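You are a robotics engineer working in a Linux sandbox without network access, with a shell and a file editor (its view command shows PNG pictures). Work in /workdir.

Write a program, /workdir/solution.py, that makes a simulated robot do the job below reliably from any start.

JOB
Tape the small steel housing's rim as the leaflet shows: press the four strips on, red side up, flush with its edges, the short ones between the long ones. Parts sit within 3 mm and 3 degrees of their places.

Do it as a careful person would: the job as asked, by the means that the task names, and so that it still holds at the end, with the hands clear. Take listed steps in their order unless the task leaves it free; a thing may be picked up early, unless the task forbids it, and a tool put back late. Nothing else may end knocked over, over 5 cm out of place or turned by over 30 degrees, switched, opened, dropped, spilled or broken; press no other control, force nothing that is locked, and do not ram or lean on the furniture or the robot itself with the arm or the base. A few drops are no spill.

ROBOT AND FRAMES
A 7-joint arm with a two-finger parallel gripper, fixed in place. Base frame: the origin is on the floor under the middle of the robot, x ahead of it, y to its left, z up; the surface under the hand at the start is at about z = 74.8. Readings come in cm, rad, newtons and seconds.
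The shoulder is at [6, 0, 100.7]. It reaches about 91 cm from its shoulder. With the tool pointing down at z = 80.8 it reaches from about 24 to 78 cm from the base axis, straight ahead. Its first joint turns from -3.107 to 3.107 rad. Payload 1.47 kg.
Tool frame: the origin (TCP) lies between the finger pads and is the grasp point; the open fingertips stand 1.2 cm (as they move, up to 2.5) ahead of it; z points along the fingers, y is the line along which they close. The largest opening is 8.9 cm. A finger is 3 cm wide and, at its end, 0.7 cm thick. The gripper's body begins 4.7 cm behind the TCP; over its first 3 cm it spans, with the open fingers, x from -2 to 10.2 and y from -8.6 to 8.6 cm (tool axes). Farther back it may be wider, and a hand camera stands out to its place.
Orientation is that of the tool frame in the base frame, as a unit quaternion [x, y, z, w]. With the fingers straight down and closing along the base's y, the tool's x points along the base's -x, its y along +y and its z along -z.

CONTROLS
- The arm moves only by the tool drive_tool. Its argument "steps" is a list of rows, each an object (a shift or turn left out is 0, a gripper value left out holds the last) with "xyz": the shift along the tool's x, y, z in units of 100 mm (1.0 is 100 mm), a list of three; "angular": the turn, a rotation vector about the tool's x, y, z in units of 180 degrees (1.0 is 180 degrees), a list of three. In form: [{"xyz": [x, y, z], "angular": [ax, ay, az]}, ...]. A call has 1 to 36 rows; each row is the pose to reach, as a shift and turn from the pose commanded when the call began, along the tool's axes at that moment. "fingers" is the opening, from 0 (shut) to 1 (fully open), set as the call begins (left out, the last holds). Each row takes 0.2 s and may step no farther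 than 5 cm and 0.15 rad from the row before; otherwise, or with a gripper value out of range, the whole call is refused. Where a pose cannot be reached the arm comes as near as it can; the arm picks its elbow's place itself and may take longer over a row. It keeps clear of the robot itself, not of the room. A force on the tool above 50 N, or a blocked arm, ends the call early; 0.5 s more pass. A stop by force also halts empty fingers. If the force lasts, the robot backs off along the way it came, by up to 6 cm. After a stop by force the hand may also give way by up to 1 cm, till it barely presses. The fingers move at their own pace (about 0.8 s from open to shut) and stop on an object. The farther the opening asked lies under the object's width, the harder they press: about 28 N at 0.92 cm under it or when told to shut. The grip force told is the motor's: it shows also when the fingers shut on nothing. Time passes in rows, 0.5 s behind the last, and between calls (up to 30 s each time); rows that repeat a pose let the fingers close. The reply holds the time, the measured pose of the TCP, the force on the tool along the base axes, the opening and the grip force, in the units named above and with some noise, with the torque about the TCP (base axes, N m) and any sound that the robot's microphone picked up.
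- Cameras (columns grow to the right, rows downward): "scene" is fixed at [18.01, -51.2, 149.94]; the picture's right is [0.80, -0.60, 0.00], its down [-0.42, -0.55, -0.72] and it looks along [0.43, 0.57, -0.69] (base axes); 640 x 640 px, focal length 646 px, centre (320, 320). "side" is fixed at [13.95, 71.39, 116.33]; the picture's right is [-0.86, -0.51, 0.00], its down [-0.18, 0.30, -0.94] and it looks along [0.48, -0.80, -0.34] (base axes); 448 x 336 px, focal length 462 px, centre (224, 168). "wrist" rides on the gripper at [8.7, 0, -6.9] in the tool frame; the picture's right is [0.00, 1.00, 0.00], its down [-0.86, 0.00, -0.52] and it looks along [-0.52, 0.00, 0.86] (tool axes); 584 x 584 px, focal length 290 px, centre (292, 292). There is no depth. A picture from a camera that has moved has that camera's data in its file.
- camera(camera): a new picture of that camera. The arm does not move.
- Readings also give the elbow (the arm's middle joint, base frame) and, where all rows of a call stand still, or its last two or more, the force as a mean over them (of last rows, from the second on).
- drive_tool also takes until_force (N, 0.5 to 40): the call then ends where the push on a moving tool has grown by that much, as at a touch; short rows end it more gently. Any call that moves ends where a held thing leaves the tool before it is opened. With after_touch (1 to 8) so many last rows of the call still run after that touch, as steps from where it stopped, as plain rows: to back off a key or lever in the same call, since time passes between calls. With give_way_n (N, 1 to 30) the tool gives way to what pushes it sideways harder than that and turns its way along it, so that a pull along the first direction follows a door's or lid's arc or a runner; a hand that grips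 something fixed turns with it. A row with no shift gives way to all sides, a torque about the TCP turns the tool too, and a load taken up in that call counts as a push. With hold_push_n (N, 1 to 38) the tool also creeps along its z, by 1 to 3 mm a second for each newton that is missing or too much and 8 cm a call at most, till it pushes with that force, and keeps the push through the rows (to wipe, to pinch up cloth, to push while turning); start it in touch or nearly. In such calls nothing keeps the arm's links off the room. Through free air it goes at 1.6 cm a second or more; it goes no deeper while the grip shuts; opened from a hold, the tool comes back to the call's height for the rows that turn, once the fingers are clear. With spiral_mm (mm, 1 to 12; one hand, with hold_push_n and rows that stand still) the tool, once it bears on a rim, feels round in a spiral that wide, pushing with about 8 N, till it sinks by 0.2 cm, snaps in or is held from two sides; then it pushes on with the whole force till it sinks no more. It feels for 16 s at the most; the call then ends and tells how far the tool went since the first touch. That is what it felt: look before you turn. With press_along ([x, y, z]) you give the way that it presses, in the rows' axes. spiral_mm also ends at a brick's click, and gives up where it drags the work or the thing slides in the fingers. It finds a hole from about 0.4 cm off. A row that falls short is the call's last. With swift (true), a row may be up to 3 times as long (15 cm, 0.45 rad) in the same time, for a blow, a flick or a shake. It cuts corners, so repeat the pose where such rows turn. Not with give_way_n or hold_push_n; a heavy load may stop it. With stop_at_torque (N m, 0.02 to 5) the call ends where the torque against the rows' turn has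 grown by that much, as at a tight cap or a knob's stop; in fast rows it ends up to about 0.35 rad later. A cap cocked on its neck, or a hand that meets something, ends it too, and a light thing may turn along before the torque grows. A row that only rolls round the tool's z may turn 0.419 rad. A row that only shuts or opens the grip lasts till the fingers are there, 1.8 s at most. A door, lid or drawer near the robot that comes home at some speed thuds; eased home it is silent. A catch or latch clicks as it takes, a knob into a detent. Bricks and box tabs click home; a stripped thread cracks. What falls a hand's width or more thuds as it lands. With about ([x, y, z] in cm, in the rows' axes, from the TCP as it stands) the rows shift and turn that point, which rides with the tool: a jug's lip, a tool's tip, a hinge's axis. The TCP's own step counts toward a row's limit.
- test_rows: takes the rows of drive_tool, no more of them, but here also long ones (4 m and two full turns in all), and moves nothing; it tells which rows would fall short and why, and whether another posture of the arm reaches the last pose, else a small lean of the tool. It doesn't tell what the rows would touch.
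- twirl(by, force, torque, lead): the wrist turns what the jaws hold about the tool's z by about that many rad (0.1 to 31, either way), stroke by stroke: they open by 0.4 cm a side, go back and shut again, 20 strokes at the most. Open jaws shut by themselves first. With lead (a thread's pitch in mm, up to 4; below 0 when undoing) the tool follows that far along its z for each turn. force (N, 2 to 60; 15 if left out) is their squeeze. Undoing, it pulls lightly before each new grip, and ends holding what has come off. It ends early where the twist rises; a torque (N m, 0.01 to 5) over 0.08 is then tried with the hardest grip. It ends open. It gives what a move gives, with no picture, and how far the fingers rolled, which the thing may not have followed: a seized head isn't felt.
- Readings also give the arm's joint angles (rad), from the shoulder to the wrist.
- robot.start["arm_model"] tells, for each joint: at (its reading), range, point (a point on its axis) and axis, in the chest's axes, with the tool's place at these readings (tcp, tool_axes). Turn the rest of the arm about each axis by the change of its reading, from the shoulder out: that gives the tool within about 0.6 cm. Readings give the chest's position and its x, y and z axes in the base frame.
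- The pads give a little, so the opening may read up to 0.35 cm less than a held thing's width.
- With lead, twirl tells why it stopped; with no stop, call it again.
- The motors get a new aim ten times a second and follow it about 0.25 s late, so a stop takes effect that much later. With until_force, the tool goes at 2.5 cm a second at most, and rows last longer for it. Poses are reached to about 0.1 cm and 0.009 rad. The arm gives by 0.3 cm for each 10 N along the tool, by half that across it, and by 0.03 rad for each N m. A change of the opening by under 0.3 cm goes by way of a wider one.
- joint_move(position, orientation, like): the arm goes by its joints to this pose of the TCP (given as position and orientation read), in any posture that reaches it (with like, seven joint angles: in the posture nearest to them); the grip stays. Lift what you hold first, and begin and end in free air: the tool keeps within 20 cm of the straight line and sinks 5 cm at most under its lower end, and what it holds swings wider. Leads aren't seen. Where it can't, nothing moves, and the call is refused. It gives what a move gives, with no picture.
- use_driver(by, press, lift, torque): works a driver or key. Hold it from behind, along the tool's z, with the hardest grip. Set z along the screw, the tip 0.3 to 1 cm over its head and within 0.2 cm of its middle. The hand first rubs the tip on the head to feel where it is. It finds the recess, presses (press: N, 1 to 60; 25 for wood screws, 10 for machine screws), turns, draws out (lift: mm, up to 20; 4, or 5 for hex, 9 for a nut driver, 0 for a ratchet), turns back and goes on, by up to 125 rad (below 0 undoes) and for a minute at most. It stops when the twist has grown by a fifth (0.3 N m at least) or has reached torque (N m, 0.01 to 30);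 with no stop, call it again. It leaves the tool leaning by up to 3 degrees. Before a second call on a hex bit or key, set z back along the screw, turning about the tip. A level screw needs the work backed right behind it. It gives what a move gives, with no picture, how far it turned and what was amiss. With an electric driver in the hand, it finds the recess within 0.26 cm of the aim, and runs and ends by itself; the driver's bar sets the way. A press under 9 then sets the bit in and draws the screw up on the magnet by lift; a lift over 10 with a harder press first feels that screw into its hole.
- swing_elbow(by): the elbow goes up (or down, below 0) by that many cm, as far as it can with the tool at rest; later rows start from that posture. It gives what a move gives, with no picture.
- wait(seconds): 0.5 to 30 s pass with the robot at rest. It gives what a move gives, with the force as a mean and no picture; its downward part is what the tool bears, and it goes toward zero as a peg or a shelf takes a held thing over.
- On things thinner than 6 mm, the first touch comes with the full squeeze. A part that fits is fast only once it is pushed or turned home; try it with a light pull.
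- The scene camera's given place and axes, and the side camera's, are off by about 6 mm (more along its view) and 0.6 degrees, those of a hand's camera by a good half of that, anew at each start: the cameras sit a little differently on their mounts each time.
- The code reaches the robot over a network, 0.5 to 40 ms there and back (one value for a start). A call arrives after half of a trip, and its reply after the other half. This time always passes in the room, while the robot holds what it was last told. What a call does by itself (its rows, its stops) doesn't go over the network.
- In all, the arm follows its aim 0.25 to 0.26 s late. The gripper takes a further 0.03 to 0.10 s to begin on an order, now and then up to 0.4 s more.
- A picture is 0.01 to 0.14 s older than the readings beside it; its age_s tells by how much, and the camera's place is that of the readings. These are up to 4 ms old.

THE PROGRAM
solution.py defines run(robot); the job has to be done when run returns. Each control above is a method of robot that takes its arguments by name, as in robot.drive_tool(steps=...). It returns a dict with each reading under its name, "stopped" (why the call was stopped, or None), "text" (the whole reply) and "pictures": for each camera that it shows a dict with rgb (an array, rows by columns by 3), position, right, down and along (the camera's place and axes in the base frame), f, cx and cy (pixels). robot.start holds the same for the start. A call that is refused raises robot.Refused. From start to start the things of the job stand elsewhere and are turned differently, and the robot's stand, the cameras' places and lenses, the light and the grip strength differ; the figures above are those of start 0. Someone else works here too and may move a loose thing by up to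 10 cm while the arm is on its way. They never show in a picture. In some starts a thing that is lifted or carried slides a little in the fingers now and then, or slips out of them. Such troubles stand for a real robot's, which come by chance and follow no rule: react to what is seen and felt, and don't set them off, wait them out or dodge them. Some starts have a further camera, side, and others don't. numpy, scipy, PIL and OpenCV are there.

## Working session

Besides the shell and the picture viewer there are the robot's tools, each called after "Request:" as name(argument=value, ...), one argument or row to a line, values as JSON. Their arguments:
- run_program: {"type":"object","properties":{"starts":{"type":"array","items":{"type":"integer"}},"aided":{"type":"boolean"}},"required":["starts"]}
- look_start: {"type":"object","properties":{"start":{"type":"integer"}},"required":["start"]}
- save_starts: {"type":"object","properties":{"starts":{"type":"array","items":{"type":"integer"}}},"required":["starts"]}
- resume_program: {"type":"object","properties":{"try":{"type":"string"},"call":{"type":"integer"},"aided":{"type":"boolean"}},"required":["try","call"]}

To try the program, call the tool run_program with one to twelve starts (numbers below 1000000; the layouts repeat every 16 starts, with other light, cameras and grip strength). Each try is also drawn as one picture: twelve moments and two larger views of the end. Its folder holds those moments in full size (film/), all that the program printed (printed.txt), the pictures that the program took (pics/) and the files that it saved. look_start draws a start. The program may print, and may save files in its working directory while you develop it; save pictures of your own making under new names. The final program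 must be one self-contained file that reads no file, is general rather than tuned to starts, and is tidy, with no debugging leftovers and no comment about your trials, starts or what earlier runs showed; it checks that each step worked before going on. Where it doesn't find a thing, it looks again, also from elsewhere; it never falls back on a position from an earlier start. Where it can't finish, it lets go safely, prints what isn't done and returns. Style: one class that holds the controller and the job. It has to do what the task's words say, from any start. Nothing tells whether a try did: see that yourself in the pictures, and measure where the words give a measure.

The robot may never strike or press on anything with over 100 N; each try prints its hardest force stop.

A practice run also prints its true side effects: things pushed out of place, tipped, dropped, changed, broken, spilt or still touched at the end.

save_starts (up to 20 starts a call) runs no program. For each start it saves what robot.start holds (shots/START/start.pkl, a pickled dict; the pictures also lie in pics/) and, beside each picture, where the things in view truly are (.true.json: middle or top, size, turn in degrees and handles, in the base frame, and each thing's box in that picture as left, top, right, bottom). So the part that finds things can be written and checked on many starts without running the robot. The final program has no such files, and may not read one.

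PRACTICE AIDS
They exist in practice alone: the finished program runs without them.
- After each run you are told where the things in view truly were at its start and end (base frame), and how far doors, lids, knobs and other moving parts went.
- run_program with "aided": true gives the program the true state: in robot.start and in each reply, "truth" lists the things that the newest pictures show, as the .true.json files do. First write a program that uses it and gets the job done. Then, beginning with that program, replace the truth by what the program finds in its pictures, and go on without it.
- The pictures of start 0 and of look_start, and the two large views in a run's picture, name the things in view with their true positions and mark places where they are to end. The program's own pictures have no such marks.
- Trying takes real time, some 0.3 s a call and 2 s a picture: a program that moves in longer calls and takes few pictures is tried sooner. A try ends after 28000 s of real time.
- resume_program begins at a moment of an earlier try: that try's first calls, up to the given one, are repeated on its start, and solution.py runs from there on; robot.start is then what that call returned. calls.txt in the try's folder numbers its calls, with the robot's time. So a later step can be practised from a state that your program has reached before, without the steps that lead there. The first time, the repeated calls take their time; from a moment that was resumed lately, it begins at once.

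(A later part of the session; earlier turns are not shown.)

Request:
run_program(
  starts=[0,1,2,3,4,5,6,7,10,14,15,21],
  aided=true,
)

```text
start 0: the program ran to its end; ended at 471 s after 330 calls; force stops 0; side effects: none; picture: runs/025_start0/film.png
truly, at the start (base frame, cm): long foam tape strip middle [58.9, 25.1, 77.7], turned -90.0 degrees; long foam tape strip middle [64.9, 23.5, 77.7], turned -90.0 degrees; short foam tape strip middle [58.8, -27.5, 78.1], turned -91.0 degrees; short foam tape strip middle [64.8, -27.9, 78.1], turned -88.0 degrees; small steel housing middle [57.3, -4.7, 78.7], turned -90.0 degrees
truly, at the end (base frame, cm): long foam tape strip middle [50.4, -4.8, 82.3], turned -90.0 degrees; long foam tape strip middle [64.3, -4.8, 82.3], turned -90.0 degrees; short foam tape strip middle [57.1, 6.4, 82.3], turned -180.0 degrees; short foam tape strip middle [41.3, -4.7, 74.1], turned -89.0 degrees; small steel housing middle [57.4, -4.7, 78.7], turned -90.0 degrees; taping leaflet middle [88.0, -10.5, 87.3], turned -93.0 degrees
01  1.54] -92.0 0 [1.34 1.64] 1.9 11.5
[208 313s]   hand over rel [ 0.   -0.01  0.62] -180.0 0 [0.12 1.12] 1.9 12.0
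[211 317s]   settled 1 [-0.03 -0.03  0.09] [0.   0.   0.18]
[212 317s]   hand low rel [ 0.02 -0.02  0.58] -180.0 0 [0.08 1.08] 1.9 11.3
[220 324s] INSPECT left short strip [inf inf] (array([-0.29,  0.1 ]), -180.0, [82.2, 82.4], [57.4, -4.7])
left short strip: it is not flush with the rim; trying again
[228 332s] find at [-11.  -0.   0.] []
[234 340s] find at [22.8   1.47 -4.07] [(11.4, 1.0, 1.0)]
[234 340s] strip [23.22  7.47 -4.05] [92. -1.  1. -0.  0.  1.]
[238 350s] picked arcs [-1.7  1.2] depth [1.43 1.41] pitch -0.0 head 92.0 1.88 10.9
[241 354s]   hand lifted rel [-0.02  0.12  1.38] -88.0 0 [1.18 1.48] 1.88 11.3
   !! 243 360.5 stopped in row 16: the held thing left the tool; the commanded pose is [41.37, 2.77, 88.68]
left short strip: the strip slipped out of the fingers; trying again
[243 360s] DROP at [ -7.33 -15.89   6.5 ] holding False
[244 360s]      long  [ 0.24 -6.86  0.12] -90.0 0 [82.2, 82.4]
[244 360s]      long  [0.26 7.04 0.12] -90.0 0 [82.2, 82.4]
[244 360s]      short [-10.95  -0.15   0.12] -180.0 0 [82.2, 82.4]
[244 360s]      short [  0.14 -15.96  -8.08] -89.0 0 [74.0, 74.2]
[252 369s] find at [ -7.33 -15.89  -5.  ] [(11.4, 0.75, 0.92), (11.4, 1.0, 1.0)]
[252 369s] strip [ -0.01 -15.97  -8.01] [91.  0.  1.  0.  0. -1.]
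not done: the left short strip, because it lies flat
[260 378s] find at [ -0.01 -15.97  -8.03] [(11.4, 1.0, 1.0)]
[266 385s] find at [-11.12  -0.11   0.08] [(11.4, 1.0, 1.0), (11.4, 1.0, 1.0), (11.4, 1.0, 1.0)]
[272 393s] find at [23.22  7.47 -4.03] []
[278 398s] find at [23.19  7.48 -4.08] []
[284 404s] find at [27.  2. -4.] []
[290 413s] find at [-27.   2.  -4.] []
[296 419s] find at [ -0. -18.  -4.] [(11.4, 1.0, 1.0), (11.4, 0.75, 0.92), (11.4, 0.75, 0.92)]
[302 428s] find at [-11.1   -0.17   0.23] [(11.4, 1.0, 1.0), (11.4, 1.0, 1.0)]
[308 437s] find at [ 0.  0. -4.] [(11.4, 0.75, 0.92), (11.4, 1.0, 1.0)]
[314 445s] find at [-11.12  -0.19   0.19] [(11.4, 1.0, 1.0), (11.4, 1.0, 1.0)]
[320 454s] find at [ 25. -20.  -4.] []
[326 463s] find at [-25. -20.  -4.] [(11.4, 0.97, 0.97), (11.4, 0.97, 0.97)]
[326 463s] strip [-11.12  -0.09   0.07] [-180.    3.    2.    0.    1.    0.]
not done: the right short strip, because it lies flat
[330 471s] END near long strip (array([-0.  , -0.09]), -90.0, [82.2, 82.4], [57.4, -4.7])
[330 471s] END far long strip (array([-0.1 , -0.11]), -90.0, [82.2, 82.4], [57.4, -4.7])

start 1: the program ran to its end; ended at 371 s after 271 calls; force stops 0; side effects: none; picture: runs/025_start1/film.png
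truly, at the start (base frame, cm): long foam tape strip middle [63.9, 20.1, 77.7], turned -90.0 degrees; long foam tape strip middle [69.9, 18.5, 77.7], turned -90.0 degrees; short foam tape strip middle [63.8, -32.5, 78.1], turned -91.0 degrees; short foam tape strip middle [69.8, -32.9, 78.1], turned -89.0 degrees
truly, at the end (base frame, cm): long foam tape strip middle [47.2, 7.7, 74.1], turned -95.0 degrees; long foam tape strip middle [69.6, -9.7, 82.3], turned -90.0 degrees; short foam tape strip middle [62.4, 1.3, 82.3], turned 180.0 degrees; short foam tape strip middle [62.3, -20.7, 82.3], turned 0.0 degrees; small steel housing middle [62.4, -9.8, 78.7], turned -90.0 degrees; taping leaflet middle [89.9, -4.7, 87.3], turned -97.0 degrees
26s] strip [-28.08   7.62  -7.21] [ 91.  -0. -24. -33. -37. -21.   5.  25.  40.  28.]
[85 139s] picked arcs [-4.1 -0.8] depth [1.87 0.43] pitch 0.0 head 91.0 1.87 16.4
[88 144s]   hand lifted rel [ 0.07 -0.07 -3.06] -89.0 7 [-8.66  2.44] 1.87 16.5
[90 146s]   hand over rel [-0.04  0.05 -3.11] -90.0 7 [-8.61  2.49] 1.87 16.4
[100 159s]   settled 8 [ 0.07 -0.09 -0.01] [-0.08  0.24  0.08]
[101 159s]   hand low rel [-0.06  2.57  1.08] -90.0 7 [-0.22  2.48] 1.87 16.8
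[109 168s] INSPECT far long strip [0.18 0.14] (array([ 0.1 , -0.01]), -90.0, [82.2, 82.6], [62.3, -9.7])
   !! 116 177.3 stopped in row 2: the held thing left the tool; the commanded pose is  [69.42, -8.32, 85.02]
   !! 136 200.6 stopped in row 2: the held thing left the tool; the commanded pose is  [69.43, -11.12, 84.95]
   !! 141 206.5 stopped in row 2: the held thing left the tool; the commanded pose is  [69.46, -14.07, 84.91]
[160 226s] find at [27.  2. -4.] [(11.4, 1.0, 1.0), (11.4, 1.0, 1.0)]
[160 226s] strip [22.78  1.48 -4.08] [89. -0. -3.  1.  1. -0.]
[164 238s] picked arcs [-1.6  1.3] depth [1.26 1.32] pitch 0.0 head 89.0 1.9 17.1
[167 241s]   hand lifted rel [-0.05  0.13  1.27] -91.0 0 [1.17 1.37] 1.9 16.5
[172 254s]   hand over rel [ 0.18 -0.01  0.55] -180.0 0 [0.05 1.05] 1.9 16.6
[182 264s]   settled 8 [ 0.01 -0.01 -0.02] [-0.    0.11 -0.19]
[183 264s]   hand low rel [ 0.21 -0.01  0.59] 180.0 0 [0.09 1.09] 1.9 16.6
[191 271s] INSPECT left short strip [ 0.09 -0.01] (array([0.01, 0.  ]), 180.0, [82.2, 82.4], [62.4, -9.7])
[222 308s] find at [23.17  7.47 -4.02] [(11.4, 1.0, 1.0)]
[222 308s] strip [23.26  7.49 -3.89] [92.  1.  3. -1.  1. -0.]
[226 319s] picked arcs [-1.5  1.4] depth [1.42 0.94] pitch -10.0 head -88.0 1.86 17.0
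[229 322s]   hand lifted rel [ 0.01 -0.17  0.99] -88.0 0 [0.79 1.09] 1.86 16.4
[231 326s]   hand over rel [-0.03 -0.02  0.93] 0.0 10 [-0.17  1.93] 1.86 16.6
[234 330s]   settled 1 [-0.03 -0.04 -0.04] [ 0.23 -0.46  0.15]
[235 330s]   hand low rel [-0.07  0.02  0.91] 0.0 9 [-0.09  1.91] 1.86 16.6
[243 337s] INSPECT right short strip [0.07 0.08] (array([-0.11, -0.  ]), 0.0, [82.2, 82.5], [62.4, -9.7])
   !! 250 347.1 stopped in row 2: the held thing left the tool; the commanded pose is  [63.75, -20.7, 84.94]
[271 371s] END far long strip (array([0.2 , 0.09]), -90.0, [82.2, 82.4], [62.4, -9.8])
[271 371s] END left short strip (array([0.01, 0.1 ]), 180.0, [82.2, 82.4], [62.4, -9.8])
[271 371s] END right short strip (array([-0.11,  0.1 ]), 0.0, [82.2, 82.4], [62.4, -9.8])

start 2: the program ran to its end; ended at 365 s after 249 calls; force stops 1, the hardest at 50 N; side effects: none; picture: runs/025_start2/film.png
truly, at the start (base frame, cm): long foam tape strip middle [63.9, 20.1, 77.7], turned -90.0 degrees; long foam tape strip middle [69.9, 18.5, 77.7], turned -90.0 degrees; short foam tape strip middle [63.8, -32.5, 78.1], turned -91.0 degrees; short foam tape strip middle [69.8, -32.9, 78.1], turned -88.0 degrees; small steel housing middle [62.3, -9.7, 78.7], turned -90.0 degrees
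truly, at the end (base frame, cm): long foam tape strip middle [55.3, -9.5, 82.3], turned -90.0 degrees; long foam tape strip middle [69.3, -9.6, 82.3], turned -91.0 degrees; short foam tape strip middle [62.4, 1.1, 82.3], turned 179.0 degrees; short foam tape strip middle [69.8, -32.9, 78.1], turned -88.0 degrees; small steel housing middle [62.4, -9.6, 78.7], turned -90.0 degrees; taping leaflet middle [89.7, -11.1, 87.3], turned -87.0 degrees
   5.  26.  38.  31.]
[108 164s] picked arcs [-4.3 -1.1] depth [1.95 0.55] pitch 0.0 head 90.0 1.88 14.1
[111 168s]   hand lifted rel [ 0.05  0.32 -3.11] -90.0 7 [-8.71  2.39] 1.88 13.8
[113 171s]   hand over rel [-0.02  0.35 -3.12] -90.0 7 [-8.62  2.48] 1.88 14.2
[122 183s]   settled 7 [-0.02  0.05  0.06] [-0.08 -0.24  0.03]
[123 183s]   hand low rel [0.01 2.89 1.1 ] -91.0 6 [-0.3  2.4] 1.88 14.6
[131 192s] INSPECT far long strip [0.25 0.21] (array([-0.2 ,  0.02]), -91.0, [82.2, 82.6], [62.4, -9.6])
   !! 143 207.6 stopped in row 1: the force on the tool passed its limit at 50 N (the  [69.3, -5.36, 84.88]
far long strip: the hand did not get to where it was sent; trying again
[152 218s] find at [-27.   2.  -4.] []
[158 226s] find at [27.  2. -4.] [(11.4, 1.0, 1.0), (11.4, 1.0, 1.0)]
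[164 233s] find at [ -0. -18.  -4.] [(23.8, 1.0, 0.66)]
[170 240s] find at [-0.05  6.91  0.24] [(23.8, 1.0, 1.0)]
[170 240s] strip [-0.09  6.95  0.17] [89. -3. -2. -0. -1. -1. -0.  0. -0.  0.]
not done: the far long strip, because it lies flat
[178 252s] find at [27.  2. -4.] [(11.4, 1.0, 1.0), (11.4, 1.0, 1.0)]
[178 252s] strip [22.81  1.59 -4.05] [88.  0. -1. -1.  2. -2.]
[183 264s] picked arcs [-1.6  1.3] depth [1.44 1.44] pitch -0.0 head 88.0 1.86 14.4
[186 267s]   hand lifted rel [-0.03  0.31  1.38] -92.0 1 [1.28 1.48] 1.86 14.2
[191 280s]   hand over rel [0.33 0.01 1.35] -180.0 0 [1.15 1.55] 1.86 13.7
[193 283s]   settled 0 [ 0.04 -0.05  0.06] [ 0.34 -0.12 -0.15]
[194 283s]   hand low rel [0.23 0.03 1.4 ] 180.0 1 [1.2 1.5] 1.86 13.4
[202 291s] INSPECT left short strip [ 0.27 -0.01] (array([-0.04, -0.3 ]), 179.0, [82.2, 82.4], [62.4, -9.6])
left short strip: it is not flush with the rim; trying again
[210 299s] find at [-11.  -0.   0.] [(23.8, 0.99, 0.96), (11.4, 0.96, 1.0)]
[210 299s] strip [-10.82   0.1    0.1 ] [179.  -3.  -1.  -0.   1.   1.]
not done: the left short strip, because it lies flat
[218 307s] find at [-10.82   0.1    0.14] [(23.8, 0.95, 0.64), (11.4, 1.0, 1.0)]
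[224 316s] find at [22.81  1.59 -4.02] [(11.4, 1.0, 1.0)]
[224 316s] strip [23.2   7.62 -4.04] [91. -1.  1. -1.  0. -0.]
   !! reach 238 [69.1, -32.95, 88.72] rad)
joints allow a turn about the tool's z of: [4.712, -1.571]
chest position: [0.01, 0.0, 100.69]
chest axes: [[1.0, 0.0, 0.0], [0.0, 1.0, 0.0], [0.0, 0.0, 1.0]]
stops so far: 1, the hardest at 50 N
not done: the right short strip, because it lies flat
[249 365s] END near long strip (array([-0.1 ,  0.08]), -90.0, [82.2, 82.4], [62.4, -9.6])

start 3: the program ran to its end; ended at 385 s after 280 calls; force stops 0; side effects: none; picture: runs/025_start3/film.png
truly, at the start (base frame, cm): long foam tape strip middle [63.9, 20.1, 77.7], turned -90.0 degrees; long foam tape strip middle [69.9, 18.5, 77.7], turned -90.0 degrees; short foam tape strip middle [63.8, -32.5, 78.1], turned -91.0 degrees; short foam tape strip middle [69.8, -32.9, 78.1], turned -89.0 degrees; small steel housing middle [62.3, -9.7, 78.7], turned -90.0 degrees
truly, at the end (base frame, cm): long foam tape strip middle [55.3, -9.8, 82.3], turned -90.0 degrees; long foam tape strip middle [69.2, -9.9, 82.3], turned -90.0 degrees; short foam tape strip middle [62.1, 1.2, 82.3], turned -180.0 degrees; short foam tape strip middle [62.2, -20.7, 82.3], turned 0.0 degrees; small steel housing middle [62.4, -9.7, 78.7], turned -90.0 degrees; taping leaflet middle [87.4, 0.0, 87.3], turned -86.0 degrees

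[107 162s] picked arcs [-4.2 -0.9] depth [1.81 0.4 ] pitch -0.0 head 91.0 1.89 11.6
[110 167s]   hand lifted rel [-0.05  0.01 -3.13] -90.0 7 [-8.63  2.47] 1.89 11.3
[112 170s]   hand over rel [-0.03  0.07 -3.06] -90.0 7 [-8.56  2.44] 1.89 10.8
[115 176s]   settled 1 [-0.03 -0.04  0.  ] [0.   0.   0.05]
[116 176s]   hand low rel [-0.02  2.59  1.07] -90.0 7 [-0.23  2.47] 1.89 11.4
[124 185s] INSPECT far long strip [0.2  0.07] (array([-0.2 , -0.21]), -90.0, [82.2, 82.5], [62.4, -9.7])
   !! 136 200.8 stopped in row 2: the held thing left the tool; the commanded pose is  [69.29, -5.19, 84.98]
   !! 141 207.3 stopped in row 2: the held thing left the tool; the commanded pose is  [69.18, -2.35, 85.02]
   !! 146 214.0 stopped in row 2: the held thing left the tool; the commanded pose is  [69.12, 0.54, 84.88]
[175 246s] find at [27.  2. -4.] [(11.4, 1.0, 1.0), (11.4, 1.0, 1.0)]
[175 246s] strip [22.74  1.45 -4.14] [89.  0. -3.  0. -0.  3.]
[179 257s] picked arcs [-1.6  1.3] depth [1.42 1.42] pitch 0.0 head 88.0 1.89 11.0
[182 260s]   hand lifted rel [0.03 0.1  1.45] -92.0 0 [1.35 1.55] 1.89 10.7
[187 273s]   hand over rel [ 0.13 -0.03  1.5 ] -180.0 1 [1.3 1.6] 1.89 11.4
[190 277s]   settled 1 [-0.02 -0.04  0.04] [-0.11 -0.    0.12]
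[191 277s]   hand low rel [ 0.08 -0.05  1.43] -180.0 1 [1.33 1.63] 1.89 11.5
[199 284s] INSPECT left short strip [ 0.15 -0.  ] (array([-0.28, -0.1 ]), -180.0, [82.2, 82.5], [62.4, -9.7])
[230 322s] find at [23.15  7.46 -4.09] [(11.4, 1.0, 1.0)]
[230 322s] strip [23.24  7.47 -4.04] [92.  2.  1. -1.  0.  2.]
[234 332s] picked arcs [-1.5  1.5] depth [1.23 0.73] pitch -10.0 head -88.0 1.88 11.3
[237 335s]   hand lifted rel [ 0.   -0.27  0.91] -88.0 0 [0.81 1.01] 1.88 11.0
[239 338s]   hand over rel [0.23 0.03 0.84] 0.0 1 [0.64 1.04] 1.88 11.3
[243 343s]   settled 2 [-0.02  0.04 -0.  ] [0.32 0.24 0.15]
[244 343s]   hand low rel [ 0.23 -0.03  0.85] 0.0 1 [0.65 1.05] 1.88 11.7
[252 351s] INSPECT right short strip [0.1  0.12] (array([-0.22, -0.  ]), 0.0, [82.2, 82.5], [62.4, -9.7])
   !! 259 360.2 stopped in row 2: the held thing left the tool; the commanded pose is  [63.8, -20.75, 85.04]
[280 385s] END near long strip (array([-0.1 , -0.09]), -90.0, [82.2, 82.4], [62.4, -9.7])
[280 385s] END far long strip (array([-0.2 , -0.21]), -90.0, [82.2, 82.4], [62.4, -9.7])
[280 385s] END left short strip (array([-0.28, -0.1 ]), -180.0, [82.2, 82.4], [62.4, -9.7])
[280 385s] END right short strip (array([-0.22, -0.  ]), 0.0, [82.2, 82.4], [62.4, -9.7])

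start 4: the program ran to its end; ended at 392 s after 283 calls; force stops 0; side effects: none; picture: runs/025_start4/film.png
truly, at the start (base frame, cm): long foam tape strip middle [58.9, 30.1, 77.7], turned -90.0 degrees; long foam tape strip middle [64.9, 28.5, 77.7], turned -90.0 degrees; short foam tape strip middle [58.8, -22.5, 78.1], turned -91.0 degrees; short foam tape strip middle [64.8, -22.9, 78.1], turned -88.0 degrees; small steel housing middle [57.3, 0.3, 78.7], turned -90.0 degrees
truly, at the end (base frame, cm): long foam tape strip middle [50.2, 0.4, 82.3], turned -90.0 degrees; long foam tape strip middle [64.3, 0.5, 82.3], turned -90.0 degrees; short foam tape strip middle [57.1, 11.3, 82.3], turned 180.0 degrees; short foam tape strip middle [57.2, -10.6, 82.3], turned 0.0 degrees; small steel housing middle [57.4, 0.4, 78.7], turned -90.0 degrees; taping leaflet middle [83.4, 0.2, 87.3], turned -90.0 degrees
d at [-28.18   7.65  -4.6 ] [(23.8, 1.0, 1.0)]
[98 148s] strip [-28.06   7.68  -7.2 ] [ 91.   0. -27. -32. -37. -20.   5.  26.  38.  31.]
[104 162s] picked arcs [-4.1 -0.9] depth [1.83 0.44] pitch -0.0 head 91.0 1.9 11.0
[107 166s]   hand lifted rel [ 0.03 -0.01 -3.11] -89.0 7 [-8.61  2.49] 1.9 10.2
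[109 169s]   hand over rel [ 0.03  0.03 -3.08] -90.0 7 [-8.68  2.42] 1.9 10.1
[117 180s]   settled 6 [0.   0.07 0.01] [ 0.   -0.16  0.  ]
[118 180s]   hand low rel [0.03 2.64 1.08] -90.0 7 [-0.22  2.48] 1.9 10.8
[126 189s] INSPECT far long strip [0.17 0.11] (array([-0.1 , -0.02]), -90.0, [82.2, 82.6], [57.3, 0.4])
   !! 168 241.0 stopped in row 2: the held thing left the tool; the commanded pose is  [64.02, -10.06, 85.13]
[177 250s] find at [27.  2. -4.] [(11.4, 1.0, 1.0), (11.4, 1.0, 1.0)]
[177 250s] strip [22.83  1.42 -4.03] [89.  1. -1.  0.  0.  0.]
[181 262s] picked arcs [-1.6  1.3] depth [1.47 1.48] pitch 0.0 head 89.0 1.9 8.4
[184 265s]   hand lifted rel [0.   0.17 1.44] -91.0 0 [1.24 1.54] 1.9 8.8
[189 278s]   hand over rel [ 0.24 -0.01  1.4 ] -179.0 0 [1.3 1.6] 1.9 8.4
[194 284s]   settled 3 [-0.08 -0.03 -0.09] [-0.    0.46 -0.16]
[195 284s]   hand low rel [0.22 0.01 1.48] -180.0 0 [1.28 1.58] 1.9 8.3
[203 292s] INSPECT left short strip [0.18 0.15] (array([-0.27, -0.1 ]), 180.0, [82.2, 82.5], [57.4, 0.4])
   !! 210 301.1 stopped in row 2: the held thing left the tool; the commanded pose is  [58.58, 11.08, 85.15]
[234 329s] find at [23.23  7.41 -4.03] [(11.4, 1.0, 1.0)]
[234 329s] strip [23.22  7.45 -4.04] [92.  1.  1. -1.  0.  1.]
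[239 340s] picked arcs [-1.2  1.7] depth [1.25 1.28] pitch 0.0 head -88.0 1.89 8.1
[242 343s]   hand lifted rel [-0.03  0.25  1.23] -88.0 0 [1.03 1.33] 1.89 8.4
[244 346s]   hand over rel [-0.28  0.01  1.23] 0.0 1 [1.03 1.43] 1.89 8.1
[246 350s]   settled 0 [-0.03  0.05 -0.01] [-0.23 -0.23 -0.16]
[247 350s]   hand low rel [-0.21  0.03  0.8 ] 0.0 1 [0.4 1.2] 1.89 8.4
[255 358s] INSPECT right short strip [0.12 0.09] (array([-0.23, -0.  ]), 0.0, [82.2, 82.5], [57.4, 0.4])
   !! 262 366.6 stopped in row 2: the held thing left the tool; the commanded pose is  [58.65, -10.58, 85.14]
[283 392s] END near long strip (array([-0.2 ,  0.02]), -90.0, [82.2, 82.4], [57.4, 0.4])
[283 392s] END far long strip (array([-0.1 ,  0.08]), -90.0, [82.2, 82.4], [57.4, 0.4])
[283 392s] END left short strip (array([-0.27, -0.1 ]), 180.0, [82.2, 82.4], [57.4, 0.4])
[283 392s] END right short strip (array([-0.23, -0.  ]), 0.0, [82.2, 82.4], [57.4, 0.4])

start 5: the program ran to its end; ended at 343 s after 237 calls; force stops 0; side effects: none; picture: runs/025_start5/film.png
truly, at the start (base frame, cm): long foam tape strip middle [63.9, 20.1, 77.7], turned -90.0 degrees; long foam tape strip middle [69.9, 18.5, 77.7], turned -90.0 degrees; short foam tape strip middle [63.8, -32.5, 78.1], turned -91.0 degrees; short foam tape strip middle [69.8, -32.9, 78.1], turned -88.0 degrees; small steel housing middle [62.3, -9.7, 78.7], turned -90.0 degrees
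truly, at the end (base frame, cm): long foam tape strip middle [46.6, 6.6, 74.1], turned -91.0 degrees; long foam tape strip middle [69.4, -9.4, 82.4], turned -90.0 degrees; short foam tape strip middle [62.6, 1.3, 82.3], turned 180.0 degrees; short foam tape strip middle [62.2, -20.8, 82.3], turned 0.0 degrees; small steel housing middle [62.4, -9.7, 78.7], turned -90.0 degrees; taping leaflet middle [87.3, -18.8, 87.3], turned -82.0 degrees
9   7.42  -5.97] [(23.8, 1.0, 0.9), (23.8, 1.0, 1.0), (23.8, 1.0, 0.9)]
[88 136s] strip [-23.95   7.38  -4.59] [ 90.  -0.  14.  16.   9. -15. -27. -19.  -7.   1.]
[93 150s] picked arcs [-1.2  1.9] depth [1.77 0.6 ] pitch 0.0 head 90.0 1.88 13.2
[96 154s]   hand lifted rel [-0.01  0.29 -1.95] -90.0 24 [-5.85  2.05] 1.88 12.6
[98 157s]   hand over rel [ 0.04  1.84 -2.73] -91.0 4 [-6.93  1.57] 1.88 13.6
[106 168s]   settled 6 [0.   0.01 0.02] [ 0.36 -0.    0.19]
[107 168s]   hand low rel [0.02 0.3  0.48] -90.0 4 [-0.62  1.48] 1.88 12.5
[115 177s] INSPECT far long strip [0.4  0.25] (array([0.  , 0.42]), -90.0, [82.2, 82.6], [62.3, -9.7])
far long strip: it is not flush with the rim; trying again
[123 185s] find at [-0.  7.  0.] [(23.8, 0.98, 1.0)]
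[123 185s] strip [-0.32  7.01  0.24] [89. -4.  3. -4.  2.  0. -2. -0.  0. -1.]
not done: the far long strip, because it lies flat
[131 197s] find at [27.  2. -4.] [(11.4, 0.99, 1.0), (11.4, 0.99, 1.0)]
[131 197s] strip [22.84  1.59 -4.07] [88.  2. -1. -1.  1. -3.]
[135 209s] picked arcs [-1.6  1.3] depth [1.35 1.35] pitch 0.0 head 88.0 1.87 14.7
[138 212s]   hand lifted rel [-0.05  0.25  1.33] -92.0 0 [1.13 1.43] 1.87 14.1
[143 225s]   hand over rel [ 0.25 -0.05  1.24] 180.0 1 [1.14 1.44] 1.87 13.5
[146 229s]   settled 1 [0.01 0.06 0.02] [0.11 0.11 0.08]
[147 229s]   hand low rel [0.31 0.   1.34] 180.0 1 [1.14 1.44] 1.87 13.9
[155 237s] INSPECT left short strip [0.1  0.03] (array([0.16, 0.  ]), 180.0, [82.2, 82.4], [62.3, -9.7])
   !! 162 246.4 stopped in row 2: the held thing left the tool; the commanded pose is  [63.75, 1.06, 85.11]
[186 276s] find at [23.26  7.59 -4.07] [(11.4, 1.0, 1.0)]
[186 276s] strip [23.16  7.57 -4.08] [91.  2. -0. -0.  1.  1.]
[190 287s] picked arcs [-1.8  1.2] depth [1.32 0.79] pitch -10.0 head -88.0 1.89 14.1
[193 290s]   hand lifted rel [-0.02 -0.49 -0.31] -88.0 9 [-1.31  0.69] 1.89 16.3
[195 294s]   hand over rel [ 0.18 -0.01 -0.06] 0.0 1 [-0.66  0.44] 1.89 16.3
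[200 300s]   settled 3 [ 0.06 -0.01 -0.08] [-0.11  0.34 -0.15]
[201 300s]   hand low rel [ 0.12 -0.03  0.14] 0.0 2 [-0.16  0.44] 1.89 16.5
[209 308s] INSPECT right short strip [0.21 0.16] (array([-0.16, -0.1 ]), 0.0, [82.2, 82.6], [62.4, -9.7])
   !! 216 318.1 stopped in row 2: the held thing left the tool; the commanded pose is  [63.95, -20.82, 84.94]
[237 343s] END left short strip (array([0.16, 0.  ]), 180.0, [82.2, 82.4], [62.4, -9.7])
[237 343s] END right short strip (array([-0.16, -0.1 ]), 0.0, [82.2, 82.4], [62.4, -9.7])

start 6: the program ran to its end; ended at 393 s after 289 calls; force stops 0; side effects: none; picture: runs/025_start6/film.png
truly, at the start (base frame, cm): long foam tape strip middle [58.9, 20.1, 77.7], turned -90.0 degrees; long foam tape strip middle [64.9, 18.5, 77.7], turned -90.0 degrees; short foam tape strip middle [58.8, -32.5, 78.1], turned -91.0 degrees; short foam tape strip middle [64.8, -32.9, 78.1], turned -89.0 degrees; small steel housing middle [57.3, -9.7, 78.7], turned -90.0 degrees
truly, at the end (base frame, cm): long foam tape strip middle [50.3, -9.8, 82.3], turned -90.0 degrees; long foam tape strip middle [64.2, -9.7, 82.3], turned -90.0 degrees; short foam tape strip middle [57.3, 1.2, 82.3], turned 180.0 degrees; short foam tape strip middle [57.1, -20.8, 82.3], turned 0.0 degrees; small steel housing middle [57.4, -9.8, 78.7], turned -90.0 degrees; taping leaflet middle [84.1, 0.8, 87.3], turned -84.0 degrees
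-3.08] -90.0 7 [-8.58  2.52] 1.88 12.2
[116 178s]   settled 7 [-0.03 -0.05 -0.  ] [-0.   -0.16 -0.16]
[117 178s]   hand low rel [-0.02  2.69  1.08] -90.0 7 [-0.22  2.48] 1.88 12.3
[125 187s] INSPECT far long strip [ 0.11 -0.08] (array([-0.2,  0.1]), -90.0, [82.2, 82.4], [57.4, -9.8])
   !! 147 214.3 stopped in row 2: the held thing left the tool; the commanded pose is  [64.32, 0.75, 85.13]
   !! 152 220.9 stopped in row 2: the held thing left the tool; the commanded pose is  [64.25, -11.18, 84.98]
   !! 157 226.6 stopped in row 2: the held thing left the tool; the commanded pose is  [64.21, -14.24, 85.04]
   !! 162 232.3 stopped in row 2: the held thing left the tool; the commanded pose is  [64.24, -17.02, 84.92]
[176 247s] find at [27.  2. -4.] [(11.4, 0.99, 1.0), (11.4, 1.0, 1.0)]
[176 247s] strip [22.81  1.49 -4.05] [89.  1. -1. -1.  1. -2.]
[181 259s] picked arcs [-1.6  1.3] depth [1.42 1.42] pitch -0.0 head 88.0 1.87 11.7
[184 262s]   hand lifted rel [0.01 0.23 1.34] -92.0 0 [1.24 1.54] 1.87 11.4
[189 275s]   hand over rel [ 0.27 -0.02  1.38] -180.0 0 [1.28 1.58] 1.87 10.9
[199 285s]   settled 8 [-0.03 -0.04  0.09] [ 0.    0.   -0.23]
[200 285s]   hand low rel [0.27 0.01 1.39] 180.0 0 [1.29 1.59] 1.87 11.2
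[208 293s] INSPECT left short strip [0.12 0.11] (array([-0.1,  0. ]), 180.0, [82.2, 82.5], [57.4, -9.8])
   !! 215 301.5 stopped in row 2: the held thing left the tool; the commanded pose is  [58.96, 1.18, 85.13]
[239 329s] find at [23.22  7.49 -4.04] [(11.4, 1.0, 1.0)]
[239 329s] strip [23.2   7.49 -4.02] [92.  1.  2. -1.  1.  0.]
[243 340s] picked arcs [-1.3  1.6] depth [1.18 1.2 ] pitch -0.0 head -89.0 1.9 10.8
[246 344s]   hand lifted rel [0.02 0.25 1.13] -89.0 0 [1.03 1.23] 1.9 11.3
[248 347s]   hand over rel [-0.26  0.01  1.14] 0.0 1 [1.04 1.24] 1.9 11.0
[251 351s]   settled 1 [-0.04 -0.01 -0.08] [-0.11  0.46  0.  ]
[252 351s]   hand low rel [-0.28 -0.02  1.06] 0.0 0 [0.96 1.26] 1.9 10.7
[260 359s] INSPECT right short strip [0.2  0.04] (array([-0.3, -0. ]), 0.0, [82.2, 82.4], [57.4, -9.8])
   !! 268 368.8 stopped in row 2: the held thing left the tool; the commanded pose is  [58.65, -20.83, 85.08]
[289 393s] END near long strip (array([-0.1, -0. ]), -90.0, [82.2, 82.4], [57.4, -9.8])
[289 393s] END far long strip (array([-0.2,  0.1]), -90.0, [82.2, 82.4], [57.4, -9.8])
[289 393s] END left short strip (array([-0.1,  0. ]), 180.0, [82.2, 82.4], [57.4, -9.8])
[289 393s] END right short strip (array([-0.3, -0. ]), 0.0, [82.2, 82.4], [57.4, -9.8])

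start 7: the program ran to its end; ended at 342 s after 247 calls; force stops 0; side effects: none; picture: runs/025_start7/film.png
truly, at the start (base frame, cm): long foam tape strip middle [58.9, 20.1, 77.7], turned -90.0 degrees; long foam tape strip middle [64.9, 18.5, 77.7], turned -90.0 degrees; short foam tape strip middle [58.8, -32.5, 78.1], turned -91.0 degrees; short foam tape strip middle [64.8, -32.9, 78.1], turned -88.0 degrees; small steel housing middle [57.3, -9.7, 78.7], turned -90.0 degrees; taping leaflet middle [89.0, -17.2, 87.3], turned -93.0 degrees
truly, at the end (base frame, cm): long foam tape strip middle [41.5, 8.4, 74.2], turned -90.0 degrees; long foam tape strip middle [64.4, -9.6, 82.3], turned -90.0 degrees; short foam tape strip middle [57.2, 1.4, 82.3], turned 180.0 degrees; short foam tape strip middle [57.5, -20.6, 82.3], turned 0.0 degrees; small steel housing middle [57.4, -9.6, 78.7], turned -90.0 degrees; taping leaflet middle [89.0, -17.2, 87.3], turned -93.0 degrees
0.  0. -1.  1. -1.  0. -0.  1.  1. -1.]
not done: the near long strip, because it lies flat
[59 94s] find at [-18.06 -15.77  -8.  ] [(23.8, 1.0, 1.0), (11.4, 0.8, 0.68)]
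[65 104s] find at [-29.8    1.59  -4.55] [(23.8, 1.0, 1.0), (23.8, 1.0, 0.73)]
[65 104s] strip [-28.09   7.57  -7.25] [ 90.  -0. -26. -32. -36. -20.   5.  26.  39.  30.]
[70 116s] picked arcs [-4.1 -0.8] depth [1.79 0.39] pitch -0.0 head 91.0 1.9 10.2
[73 121s]   hand lifted rel [ 0.01 -0.14 -3.1 ] -89.0 7 [-8.7  2.5] 1.9 10.7
[75 124s]   hand over rel [ 0.05 -0.14 -3.13] -90.0 7 [-8.63  2.47] 1.9 10.9
[82 134s]   settled 5 [-0.    0.04 -0.01] [0.16 0.32 0.16]
[83 134s]   hand low rel [-0.05  2.45  1.08] -90.0 6 [-0.22  2.38] 1.9 10.5
[91 143s] INSPECT far long strip [0.05 0.06] (array([-0.1, -0. ]), -90.0, [82.2, 82.4], [57.4, -9.6])
   !! 98 152.8 stopped in row 2: the held thing left the tool; the commanded pose is  [64.41, -8.14, 85.14]
[142 203s] find at [27.  2. -4.] [(11.4, 1.0, 1.0), (11.4, 1.0, 1.0)]
[142 203s] strip [22.77  1.48 -4.06] [89.  1. -2.  0.  0. -1.]
[146 214s] picked arcs [-1.7  1.2] depth [1.29 1.29] pitch -0.0 head 89.0 1.9 9.9
[149 217s]   hand lifted rel [0.03 0.05 1.21] -91.0 0 [1.11 1.41] 1.9 10.3
[154 230s]   hand over rel [ 0.06 -0.02  1.3 ] 180.0 0 [1.1 1.4] 1.9 10.2
[158 235s]   settled 2 [ 0.03 -0.03  0.  ] [-0.    0.34 -0.  ]
[159 235s]   hand low rel [ 0.02 -0.01  1.27] -180.0 0 [1.17 1.47] 1.9 9.4
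[167 243s] INSPECT left short strip [ 0.11 -0.02] (array([-0.2,  0. ]), 180.0, [82.2, 82.4], [57.4, -9.6])
   !! 174 252.2 stopped in row 2: the held thing left the tool; the commanded pose is  [58.77, 1.42, 85.15]
[198 279s] find at [23.18  7.49 -4.08] [(11.4, 1.0, 1.0)]
[198 279s] strip [23.21  7.49 -4.02] [92.  1.  1. -1.  0.  0.]
[202 289s] picked arcs [-1.2  1.7] depth [1.23 1.24] pitch 0.0 head -89.0 1.88 10.9
[205 292s]   hand lifted rel [-0.02  0.11  1.2 ] -89.0 1 [1.  1.3] 1.88 10.7
[207 296s]   hand over rel [-0.05 -0.01  1.14] 0.0 1 [0.94 1.34] 1.88 10.4
[210 300s]   settled 1 [-0.04 -0.05  0.02] [ 0.23 -0.46  0.11]
[211 300s]   hand low rel [-0.14  0.01  1.15] 0.0 1 [0.95 1.35] 1.88 10.3
[219 308s] INSPECT right short strip [ 0.13 -0.04] (array([ 0.1, -0. ]), 0.0, [82.2, 82.4], [57.4, -9.6])
[247 342s] END far long strip (array([ 0., -0.]), -90.0, [82.2, 82.4], [57.4, -9.6])
[247 342s] END left short strip (array([-0.2,  0. ]), 180.0, [82.2, 82.4], [57.4, -9.6])
[247 342s] END right short strip (array([ 0.1, -0. ]), 0.0, [82.2, 82.4], [57.4, -9.6])

start 10: the program ran to its end; ended at 418 s after 300 calls; force stops 0; side effects: none; picture: runs/025_start10/film.png
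truly, at the start (base frame, cm): long foam tape strip middle [63.9, 30.1, 77.7], turned -90.0 degrees; long foam tape strip middle [69.9, 28.5, 77.7], turned -90.0 degrees; short foam tape strip middle [63.8, -22.5, 78.1], turned -91.0 degrees; short foam tape strip middle [69.8, -22.9, 78.1], turned -89.0 degrees
truly, at the end (base frame, cm): long foam tape strip middle [55.4, 0.4, 82.3], turned -90.0 degrees; long foam tape strip middle [69.3, 0.4, 82.3], turned -90.0 degrees; short foam tape strip middle [62.3, 11.2, 82.3], turned -180.0 degrees; short foam tape strip middle [62.2, -10.7, 82.3], turned 0.0 degrees; small steel housing middle [62.4, 0.2, 78.7], turned -90.0 degrees; taping leaflet middle [89.2, 2.5, 87.3], turned -103.0 degrees
77.9, 78.2]
[110 169s]      short [23.15  7.58 -4.07] -89.0 0 [77.9, 78.2]
[118 178s] find at [-25.04   5.55  -5.  ] [(23.8, 0.99, 1.0)]
[118 178s] strip [-24.09   6.26  -4.93] [ 90.  -0.  51.  36.   7. -24. -33. -16.   1.   4.]
[122 190s] picked arcs [-1.4  1.9] depth [2.   0.39] pitch -0.0 head 90.0 1.87 12.4
[125 194s]   hand lifted rel [ 0.    0.13 -1.92] -90.0 32 [-6.02  2.28] 1.87 13.2
[127 197s]   hand over rel [ 0.06  2.09 -2.52] -90.0 7 [-6.62  1.68] 1.87 12.5
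[130 203s]   settled 1 [-0.01 -0.02 -0.08] [-0.01 -0.14  0.01]
[131 203s]   hand low rel [0.04 0.37 0.56] -90.0 7 [-0.54  1.66] 1.87 12.3
[139 212s] INSPECT far long strip [0.15 0.18] (array([-0.1 ,  0.22]), -90.0, [82.2, 82.8], [62.4, 0.2])
[190 272s] find at [27.  2. -4.] [(11.4, 1.0, 1.0), (11.4, 1.0, 1.0)]
[190 272s] strip [22.8   1.54 -4.05] [88.  1. -3.  0.  0. -2.]
[194 283s] picked arcs [-1.7  1.2] depth [1.4  1.43] pitch 0.0 head 88.0 1.89 12.7
[197 286s]   hand lifted rel [-0.02  0.32  1.36] -92.0 1 [1.16 1.46] 1.89 12.9
[202 299s]   hand over rel [0.32 0.04 0.95] -180.0 1 [0.65 1.35] 1.89 12.7
[212 310s]   settled 8 [0.01 0.01 0.03] [-0.46  0.12  0.24]
[213 310s]   hand low rel [0.26 0.02 0.65] -180.0 1 [0.05 1.15] 1.89 12.7
[221 318s] INSPECT left short strip [ 0.08 -0.02] (array([-0.12,  0.  ]), -180.0, [82.2, 82.5], [62.4, 0.2])
   !! 228 327.4 stopped in row 2: the held thing left the tool; the commanded pose is  [63.69, 11.33, 85.11]
[252 355s] find at [23.22  7.55 -4.06] [(11.4, 1.0, 1.0)]
[252 355s] strip [23.19  7.52 -4.12] [91.  1. -1. -0. -0.  3.]
[256 366s] picked arcs [-1.3  1.6] depth [1.45 1.47] pitch 0.0 head -89.0 1.87 12.7
[259 369s]   hand lifted rel [-0.02  0.25  1.49] -89.0 0 [1.39 1.59] 1.87 12.8
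[261 373s]   hand over rel [-0.27  0.02  1.12] 0.0 0 [0.72 1.52] 1.87 12.4
[263 376s]   settled 0 [ 0.01 -0.02 -0.02] [ 0.   0.  -0.1]
[264 376s]   hand low rel [-0.25  0.05  1.1 ] 0.0 0 [0.7 1.5] 1.87 12.4
[272 384s] INSPECT right short strip [0.12 0.05] (array([-0.18, -0.  ]), 0.0, [82.2, 82.4], [62.4, 0.3])
   !! 279 393.2 stopped in row 2: the held thing left the tool; the commanded pose is  [63.68, -10.7, 85.03]
[300 418s] END near long strip (array([-0.  ,  0.18]), -90.0, [82.2, 82.4], [62.4, 0.2])
[300 418s] END far long strip (array([-0.1 ,  0.22]), -90.0, [82.2, 82.4], [62.4, 0.2])
[300 418s] END left short strip (array([-0.12,  0.  ]), -180.0, [82.2, 82.4], [62.4, 0.2])
[300 418s] END right short strip (array([-0.18,  0.1 ]), 0.0, [82.2, 82.4], [62.4, 0.2])

start 14: the program ran to its end; ended at 402 s after 286 calls; force stops 0; side effects: none; picture: runs/025_start14/film.png
truly, at the start (base frame, cm): long foam tape strip middle [63.9, 30.1, 77.7], turned -90.0 degrees; long foam tape strip middle [69.9, 28.5, 77.7], turned -90.0 degrees; short foam tape strip middle [63.8, -22.5, 78.1], turned -91.0 degrees; short foam tape strip middle [69.8, -22.9, 78.1], turned -88.0 degrees; small steel housing middle [62.3, 0.3, 78.7], turned -90.0 degrees
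truly, at the end (base frame, cm): long foam tape strip middle [55.5, 0.4, 82.3], turned -90.0 degrees; long foam tape strip middle [69.5, 0.4, 82.3], turned -90.0 degrees; short foam tape strip middle [46.5, 1.2, 74.1], turned -91.0 degrees; short foam tape strip middle [62.5, -10.7, 82.3], turned -180.0 degrees; small steel housing middle [62.4, 0.3, 78.7], turned -90.0 degrees; taping leaflet middle [84.8, -6.9, 87.3], turned -89.0 degrees
d low rel [-0.06  3.19  1.05] -90.0 4 [-0.25  2.25] 1.89 16.3
[152 233s] INSPECT far long strip [0.17 0.03] (array([0.1 , 0.08]), -90.0, [82.2, 82.6], [62.3, 0.3])
   !! 159 243.2 stopped in row 2: the held thing left the tool; the commanded pose is  [69.47, 1.76, 85.08]
   !! 164 249.0 stopped in row 2: the held thing left the tool; the commanded pose is  [69.38, 4.87, 85.06]
   !! 179 266.8 stopped in row 2: the held thing left the tool; the commanded pose is  [69.46, -1.1, 85.12]
   !! 184 272.9 stopped in row 2: the held thing left the tool; the commanded pose is  [69.34, -4.14, 84.98]
[203 293s] find at [27.  2. -4.] [(11.4, 1.0, 1.0), (11.4, 1.0, 1.0)]
[203 293s] strip [22.78  1.42 -4.16] [89.  1. -3. -0.  1. -0.]
[208 306s] picked arcs [-1.6  1.3] depth [1.42 1.44] pitch 0.0 head 89.0 1.89 16.3
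[211 309s]   hand lifted rel [-0.02  0.11  0.82] -91.0 0 [0.32 1.32] 1.89 17.5
   !! 213 315.3 stopped in row 17: the held thing left the tool; the commanded pose is [46.22, 8.45, 88.47]
left short strip: the strip slipped out of the fingers; trying again
[213 315s] DROP at [ -8.22 -16.18   6.27] holding False
[214 315s]      long  [-0.14 -6.92  0.1 ] -90.0 0 [82.2, 82.4]
[214 315s]      long  [-0.1   7.08  0.1 ] -90.0 0 [82.2, 82.4]
[214 315s]      short [ -0.97 -15.92  -8.1 ] -91.0 0 [74.0, 74.2]
[214 315s]      short [23.2   7.32 -4.1 ] -88.0 0 [77.9, 78.2]
[222 323s] find at [ -8.22 -16.18  -5.  ] [(11.4, 1.0, 1.0)]
[222 323s] strip [ -1.   -15.83  -7.99] [89. -0.  0.  0. -1.  0.]
not done: the left short strip, because it lies flat
[230 332s] find at [ -1.   -15.83  -8.01] [(11.4, 1.0, 1.0)]
[236 338s] find at [22.78  1.42 -4.12] [(11.4, 0.97, 1.0)]
[236 338s] strip [23.19  7.4  -3.97] [92. -2.  2. -1.  0.  0.]
[240 348s] picked arcs [-1.6  1.3] depth [1.35 1.33] pitch -0.0 head 92.0 1.88 16.6
[243 351s]   hand lifted rel [0.02 0.18 0.36] -88.0 1 [-0.24  0.86] 1.88 16.5
[245 355s]   hand over rel [ 0.22 -0.01 -0.07] -180.0 1 [-0.57  0.53] 1.88 16.9
[249 360s]   settled 2 [ 0.03  0.04 -0.01] [-0.23 -0.    0.07]
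[250 360s]   hand low rel [ 0.17 -0.02  0.16] -180.0 1 [-0.24  0.56] 1.88 16.5
[258 368s] INSPECT right short strip [0.21 0.21] (array([ 0.17, -0.  ]), -180.0, [82.2, 82.6], [62.4, 0.3])
[286 402s] END near long strip (array([0.1 , 0.12]), -90.0, [82.2, 82.4], [62.4, 0.3])
[286 402s] END far long strip (array([0.1 , 0.08]), -90.0, [82.2, 82.4], [62.4, 0.3])
[286 402s] END right short strip (array([ 0.07, -0.  ]), -180.0, [82.2, 82.4], [62.4, 0.3])

start 15: the program ran to its end; ended at 389 s after 281 calls; force stops 0; side effects: none; picture: runs/025_start15/film.png
truly, at the start (base frame, cm): long foam tape strip middle [58.9, 30.1, 77.7], turned -90.0 degrees; long foam tape strip middle [64.9, 28.5, 77.7], turned -90.0 degrees; short foam tape strip middle [58.8, -22.5, 78.1], turned -91.0 degrees; short foam tape strip middle [64.8, -22.9, 78.1], turned -88.0 degrees; small steel housing middle [57.3, 0.3, 78.7], turned -90.0 degrees
truly, at the end (base frame, cm): long foam tape strip middle [50.3, 0.3, 82.3], turned -90.0 degrees; long foam tape strip middle [64.3, 0.2, 82.3], turned -90.0 degrees; short foam tape strip middle [57.2, 11.4, 82.3], turned 180.0 degrees; short foam tape strip middle [57.2, -10.6, 82.3], turned 0.0 degrees; small steel housing middle [57.4, 0.3, 78.7], turned -90.0 degrees; taping leaflet middle [89.6, -9.4, 87.3], turned -91.0 degrees
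 left the tool; the commanded pose is  [64.16, 10.63, 85.0]
   !! 155 224.9 stopped in row 2: the held thing left the tool; the commanded pose is  [64.39, -1.0, 85.23]
   !! 160 230.8 stopped in row 2: the held thing left the tool; the commanded pose is  [64.05, -4.23, 85.03]
   !! 165 236.7 stopped in row 2: the held thing left the tool; the commanded pose is  [64.22, -7.01, 84.96]
   !! 170 242.5 stopped in row 2: the held thing left the tool; the commanded pose is  [64.31, -10.07, 84.92]
[179 252s] find at [27.  2. -4.] [(11.4, 1.0, 1.0), (11.4, 1.0, 1.0)]
[179 252s] strip [22.82  1.54 -4.05] [88.  1. -1. -1.  1. -2.]
[183 263s] picked arcs [-1.6  1.3] depth [1.46 1.46] pitch -0.0 head 88.0 1.86 18.2
[186 266s]   hand lifted rel [-0.02  0.15  1.36] -92.0 0 [1.26 1.56] 1.86 17.6
[191 279s]   hand over rel [0.13 0.   1.41] -180.0 0 [1.31 1.51] 1.86 17.5
[193 282s]   settled 0 [-0.04 -0.03 -0.05] [ 0.    0.   -0.15]
[194 282s]   hand low rel [0.16 0.05 1.43] 180.0 0 [1.23 1.53] 1.86 17.5
[202 290s] INSPECT left short strip [0.17 0.2 ] (array([-0.21,  0.1 ]), 179.0, [82.2, 82.6], [57.4, 0.3])
   !! 209 299.6 stopped in row 2: the held thing left the tool; the commanded pose is  [58.68, 11.51, 85.39]
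   !! 214 305.5 stopped in row 2: the held thing left the tool; the commanded pose is  [61.44, 11.32, 85.06]
[233 327s] find at [23.22  7.52 -4.03] [(11.4, 1.0, 1.0)]
[233 327s] strip [23.24  7.52 -4.03] [91.  1. -1. -0.  1.  2.]
[237 337s] picked arcs [-1.2  1.7] depth [1.55 1.53] pitch -0.0 head -88.0 1.86 16.3
[240 340s]   hand lifted rel [0.01 0.15 1.47] -88.0 0 [1.27 1.57] 1.86 16.4
[242 343s]   hand over rel [-0.2   0.03  1.5 ] 0.0 0 [1.3 1.6] 1.86 16.8
[244 347s]   settled 0 [-0.07 -0.03 -0.01] [ 0.11  0.11 -0.15]
[245 347s]   hand low rel [-0.18  0.05  1.49] 0.0 0 [1.29 1.59] 1.86 16.6
[253 355s] INSPECT right short strip [0.07 0.12] (array([-0.19,  0.1 ]), 0.0, [82.2, 82.4], [57.4, 0.3])
   !! 260 364.1 stopped in row 2: the held thing left the tool; the commanded pose is  [58.62, -10.66, 85.15]
   !! 275 381.0 stopped in row 2: the held thing left the tool; the commanded pose is  [52.95, -10.61, 85.18]
[281 388s] END near long strip (array([-0.1 , -0.01]), -90.0, [82.2, 82.4], [57.4, 0.3])
[281 388s] END far long strip (array([-0.1 , -0.09]), -90.0, [82.2, 82.4], [57.4, 0.3])
[281 388s] END left short strip (array([-0.21,  0.1 ]), 180.0, [82.2, 82.4], [57.4, 0.3])
[281 388s] END right short strip (array([-0.19,  0.1 ]), 0.0, [82.2, 82.4], [57.4, 0.3])

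start 21: the program ran to its end; ended at 348 s after 245 calls; force stops 0; side effects: none; picture: runs/025_start21/film.png
truly, at the start (base frame, cm): long foam tape strip middle [63.9, 20.1, 77.7], turned -90.0 degrees; long foam tape strip middle [69.9, 18.5, 77.7], turned -90.0 degrees; short foam tape strip middle [63.8, -32.5, 78.1], turned -91.0 degrees; short foam tape strip middle [69.8, -32.9, 78.1], turned -88.0 degrees; small steel housing middle [62.3, -9.7, 78.7], turned -90.0 degrees
truly, at the end (base frame, cm): long foam tape strip middle [46.3, 15.7, 74.1], turned -92.0 degrees; long foam tape strip middle [69.4, -9.6, 82.3], turned -90.0 degrees; short foam tape strip middle [62.3, 1.4, 82.3], turned 180.0 degrees; short foam tape strip middle [62.3, -20.6, 82.3], turned -1.0 degrees; small steel housing middle [62.4, -9.6, 78.7], turned -90.0 degrees; taping leaflet middle [87.3, -18.8, 87.3], turned -82.0 degrees
 0.99)]
[64 104s] strip [-28.18   7.27  -7.16] [ 90.   0. -29. -32. -35. -19.   5.  26.  38.  31.]
[70 119s] picked arcs [-4.1 -0.9] depth [1.83 0.5 ] pitch 0.0 head 90.0 1.86 13.0
[73 123s]   hand lifted rel [ 0.06 -0.09 -3.13] -90.0 7 [-8.63  2.47] 1.86 13.1
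[75 126s]   hand over rel [ 0.04 -0.02 -3.03] -90.0 7 [-8.53  2.47] 1.86 13.4
[79 134s]   settled 2 [ 0.02  0.07 -0.03] [0.24 0.24 0.05]
[80 134s]   hand low rel [0.   2.48 1.08] -90.0 6 [-0.22  2.48] 1.86 13.2
[88 143s] INSPECT far long strip [0.12 0.06] (array([0.  , 0.06]), -90.0, [82.2, 82.6], [62.3, -9.6])
   !! 95 153.3 stopped in row 2: the held thing left the tool; the commanded pose is  [69.34, -8.06, 85.09]
   !! 105 165.1 stopped in row 2: the held thing left the tool; the commanded pose is  [69.28, -2.17, 84.89]
   !! 120 183.3 stopped in row 2: the held thing left the tool; the commanded pose is  [69.18, -14.01, 84.89]
[139 204s] find at [27.  2. -4.] [(11.4, 1.0, 1.0), (11.4, 0.97, 1.0)]
[139 204s] strip [22.82  1.63 -4.11] [88.  2. -1. -1.  2. -4.]
[143 216s] picked arcs [-1.6  1.3] depth [1.22 1.24] pitch 0.0 head 88.0 1.88 13.4
[146 219s]   hand lifted rel [0.   0.07 1.16] -92.0 0 [1.06 1.36] 1.88 13.8
[151 231s]   hand over rel [ 0.12 -0.06  0.19] 180.0 0 [-0.31  0.69] 1.88 13.3
[155 236s]   settled 2 [ 0.03  0.05 -0.09] [0.34 0.11 0.11]
[156 236s]   hand low rel [0.17 0.01 0.24] 180.0 0 [-0.16  0.74] 1.88 13.6
[164 244s] INSPECT left short strip [0.11 0.42] (array([-0.09,  0.1 ]), 180.0, [82.2, 82.8], [62.4, -9.6])
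[195 283s] find at [23.26  7.66 -4.16] [(11.4, 0.97, 1.0)]
[195 283s] strip [23.07  7.65 -4.1 ] [91.  2.  0. -0.  0.  2.]
[200 294s] picked arcs [-1.6  1.4] depth [1.42 0.9 ] pitch -10.0 head -89.0 1.88 12.9
[203 298s]   hand lifted rel [-0.03 -0.48  1.11] -89.0 0 [1.01 1.31] 1.88 13.9
[205 301s]   hand over rel [0.27 0.05 1.05] -1.0 9 [0.05 2.05] 1.88 13.1
[208 305s]   settled 1 [-0.08  0.02 -0.  ] [-0.23  0.12 -0.12]
[209 305s]   hand low rel [ 0.26 -0.06  1.05] -1.0 10 [0.05 2.15] 1.88 13.3
[217 313s] INSPECT right short strip [0.12 0.17] (array([-0.01, -0.  ]), -1.0, [82.2, 82.5], [62.4, -9.6])
   !! 224 323.5 stopped in row 2: the held thing left the tool; the commanded pose is  [63.56, -20.55, 84.91]
[245 348s] END far long strip (array([0.  , 0.06]), -90.0, [82.2, 82.4], [62.4, -9.6])
[245 348s] END left short strip (array([-0.19,  0.  ]), 180.0, [82.2, 82.4], [62.4, -9.6])
[245 348s] END right short strip (array([-0.01, -0.  ]), -1.0, [82.2, 82.4], [62.4, -9.6])
```

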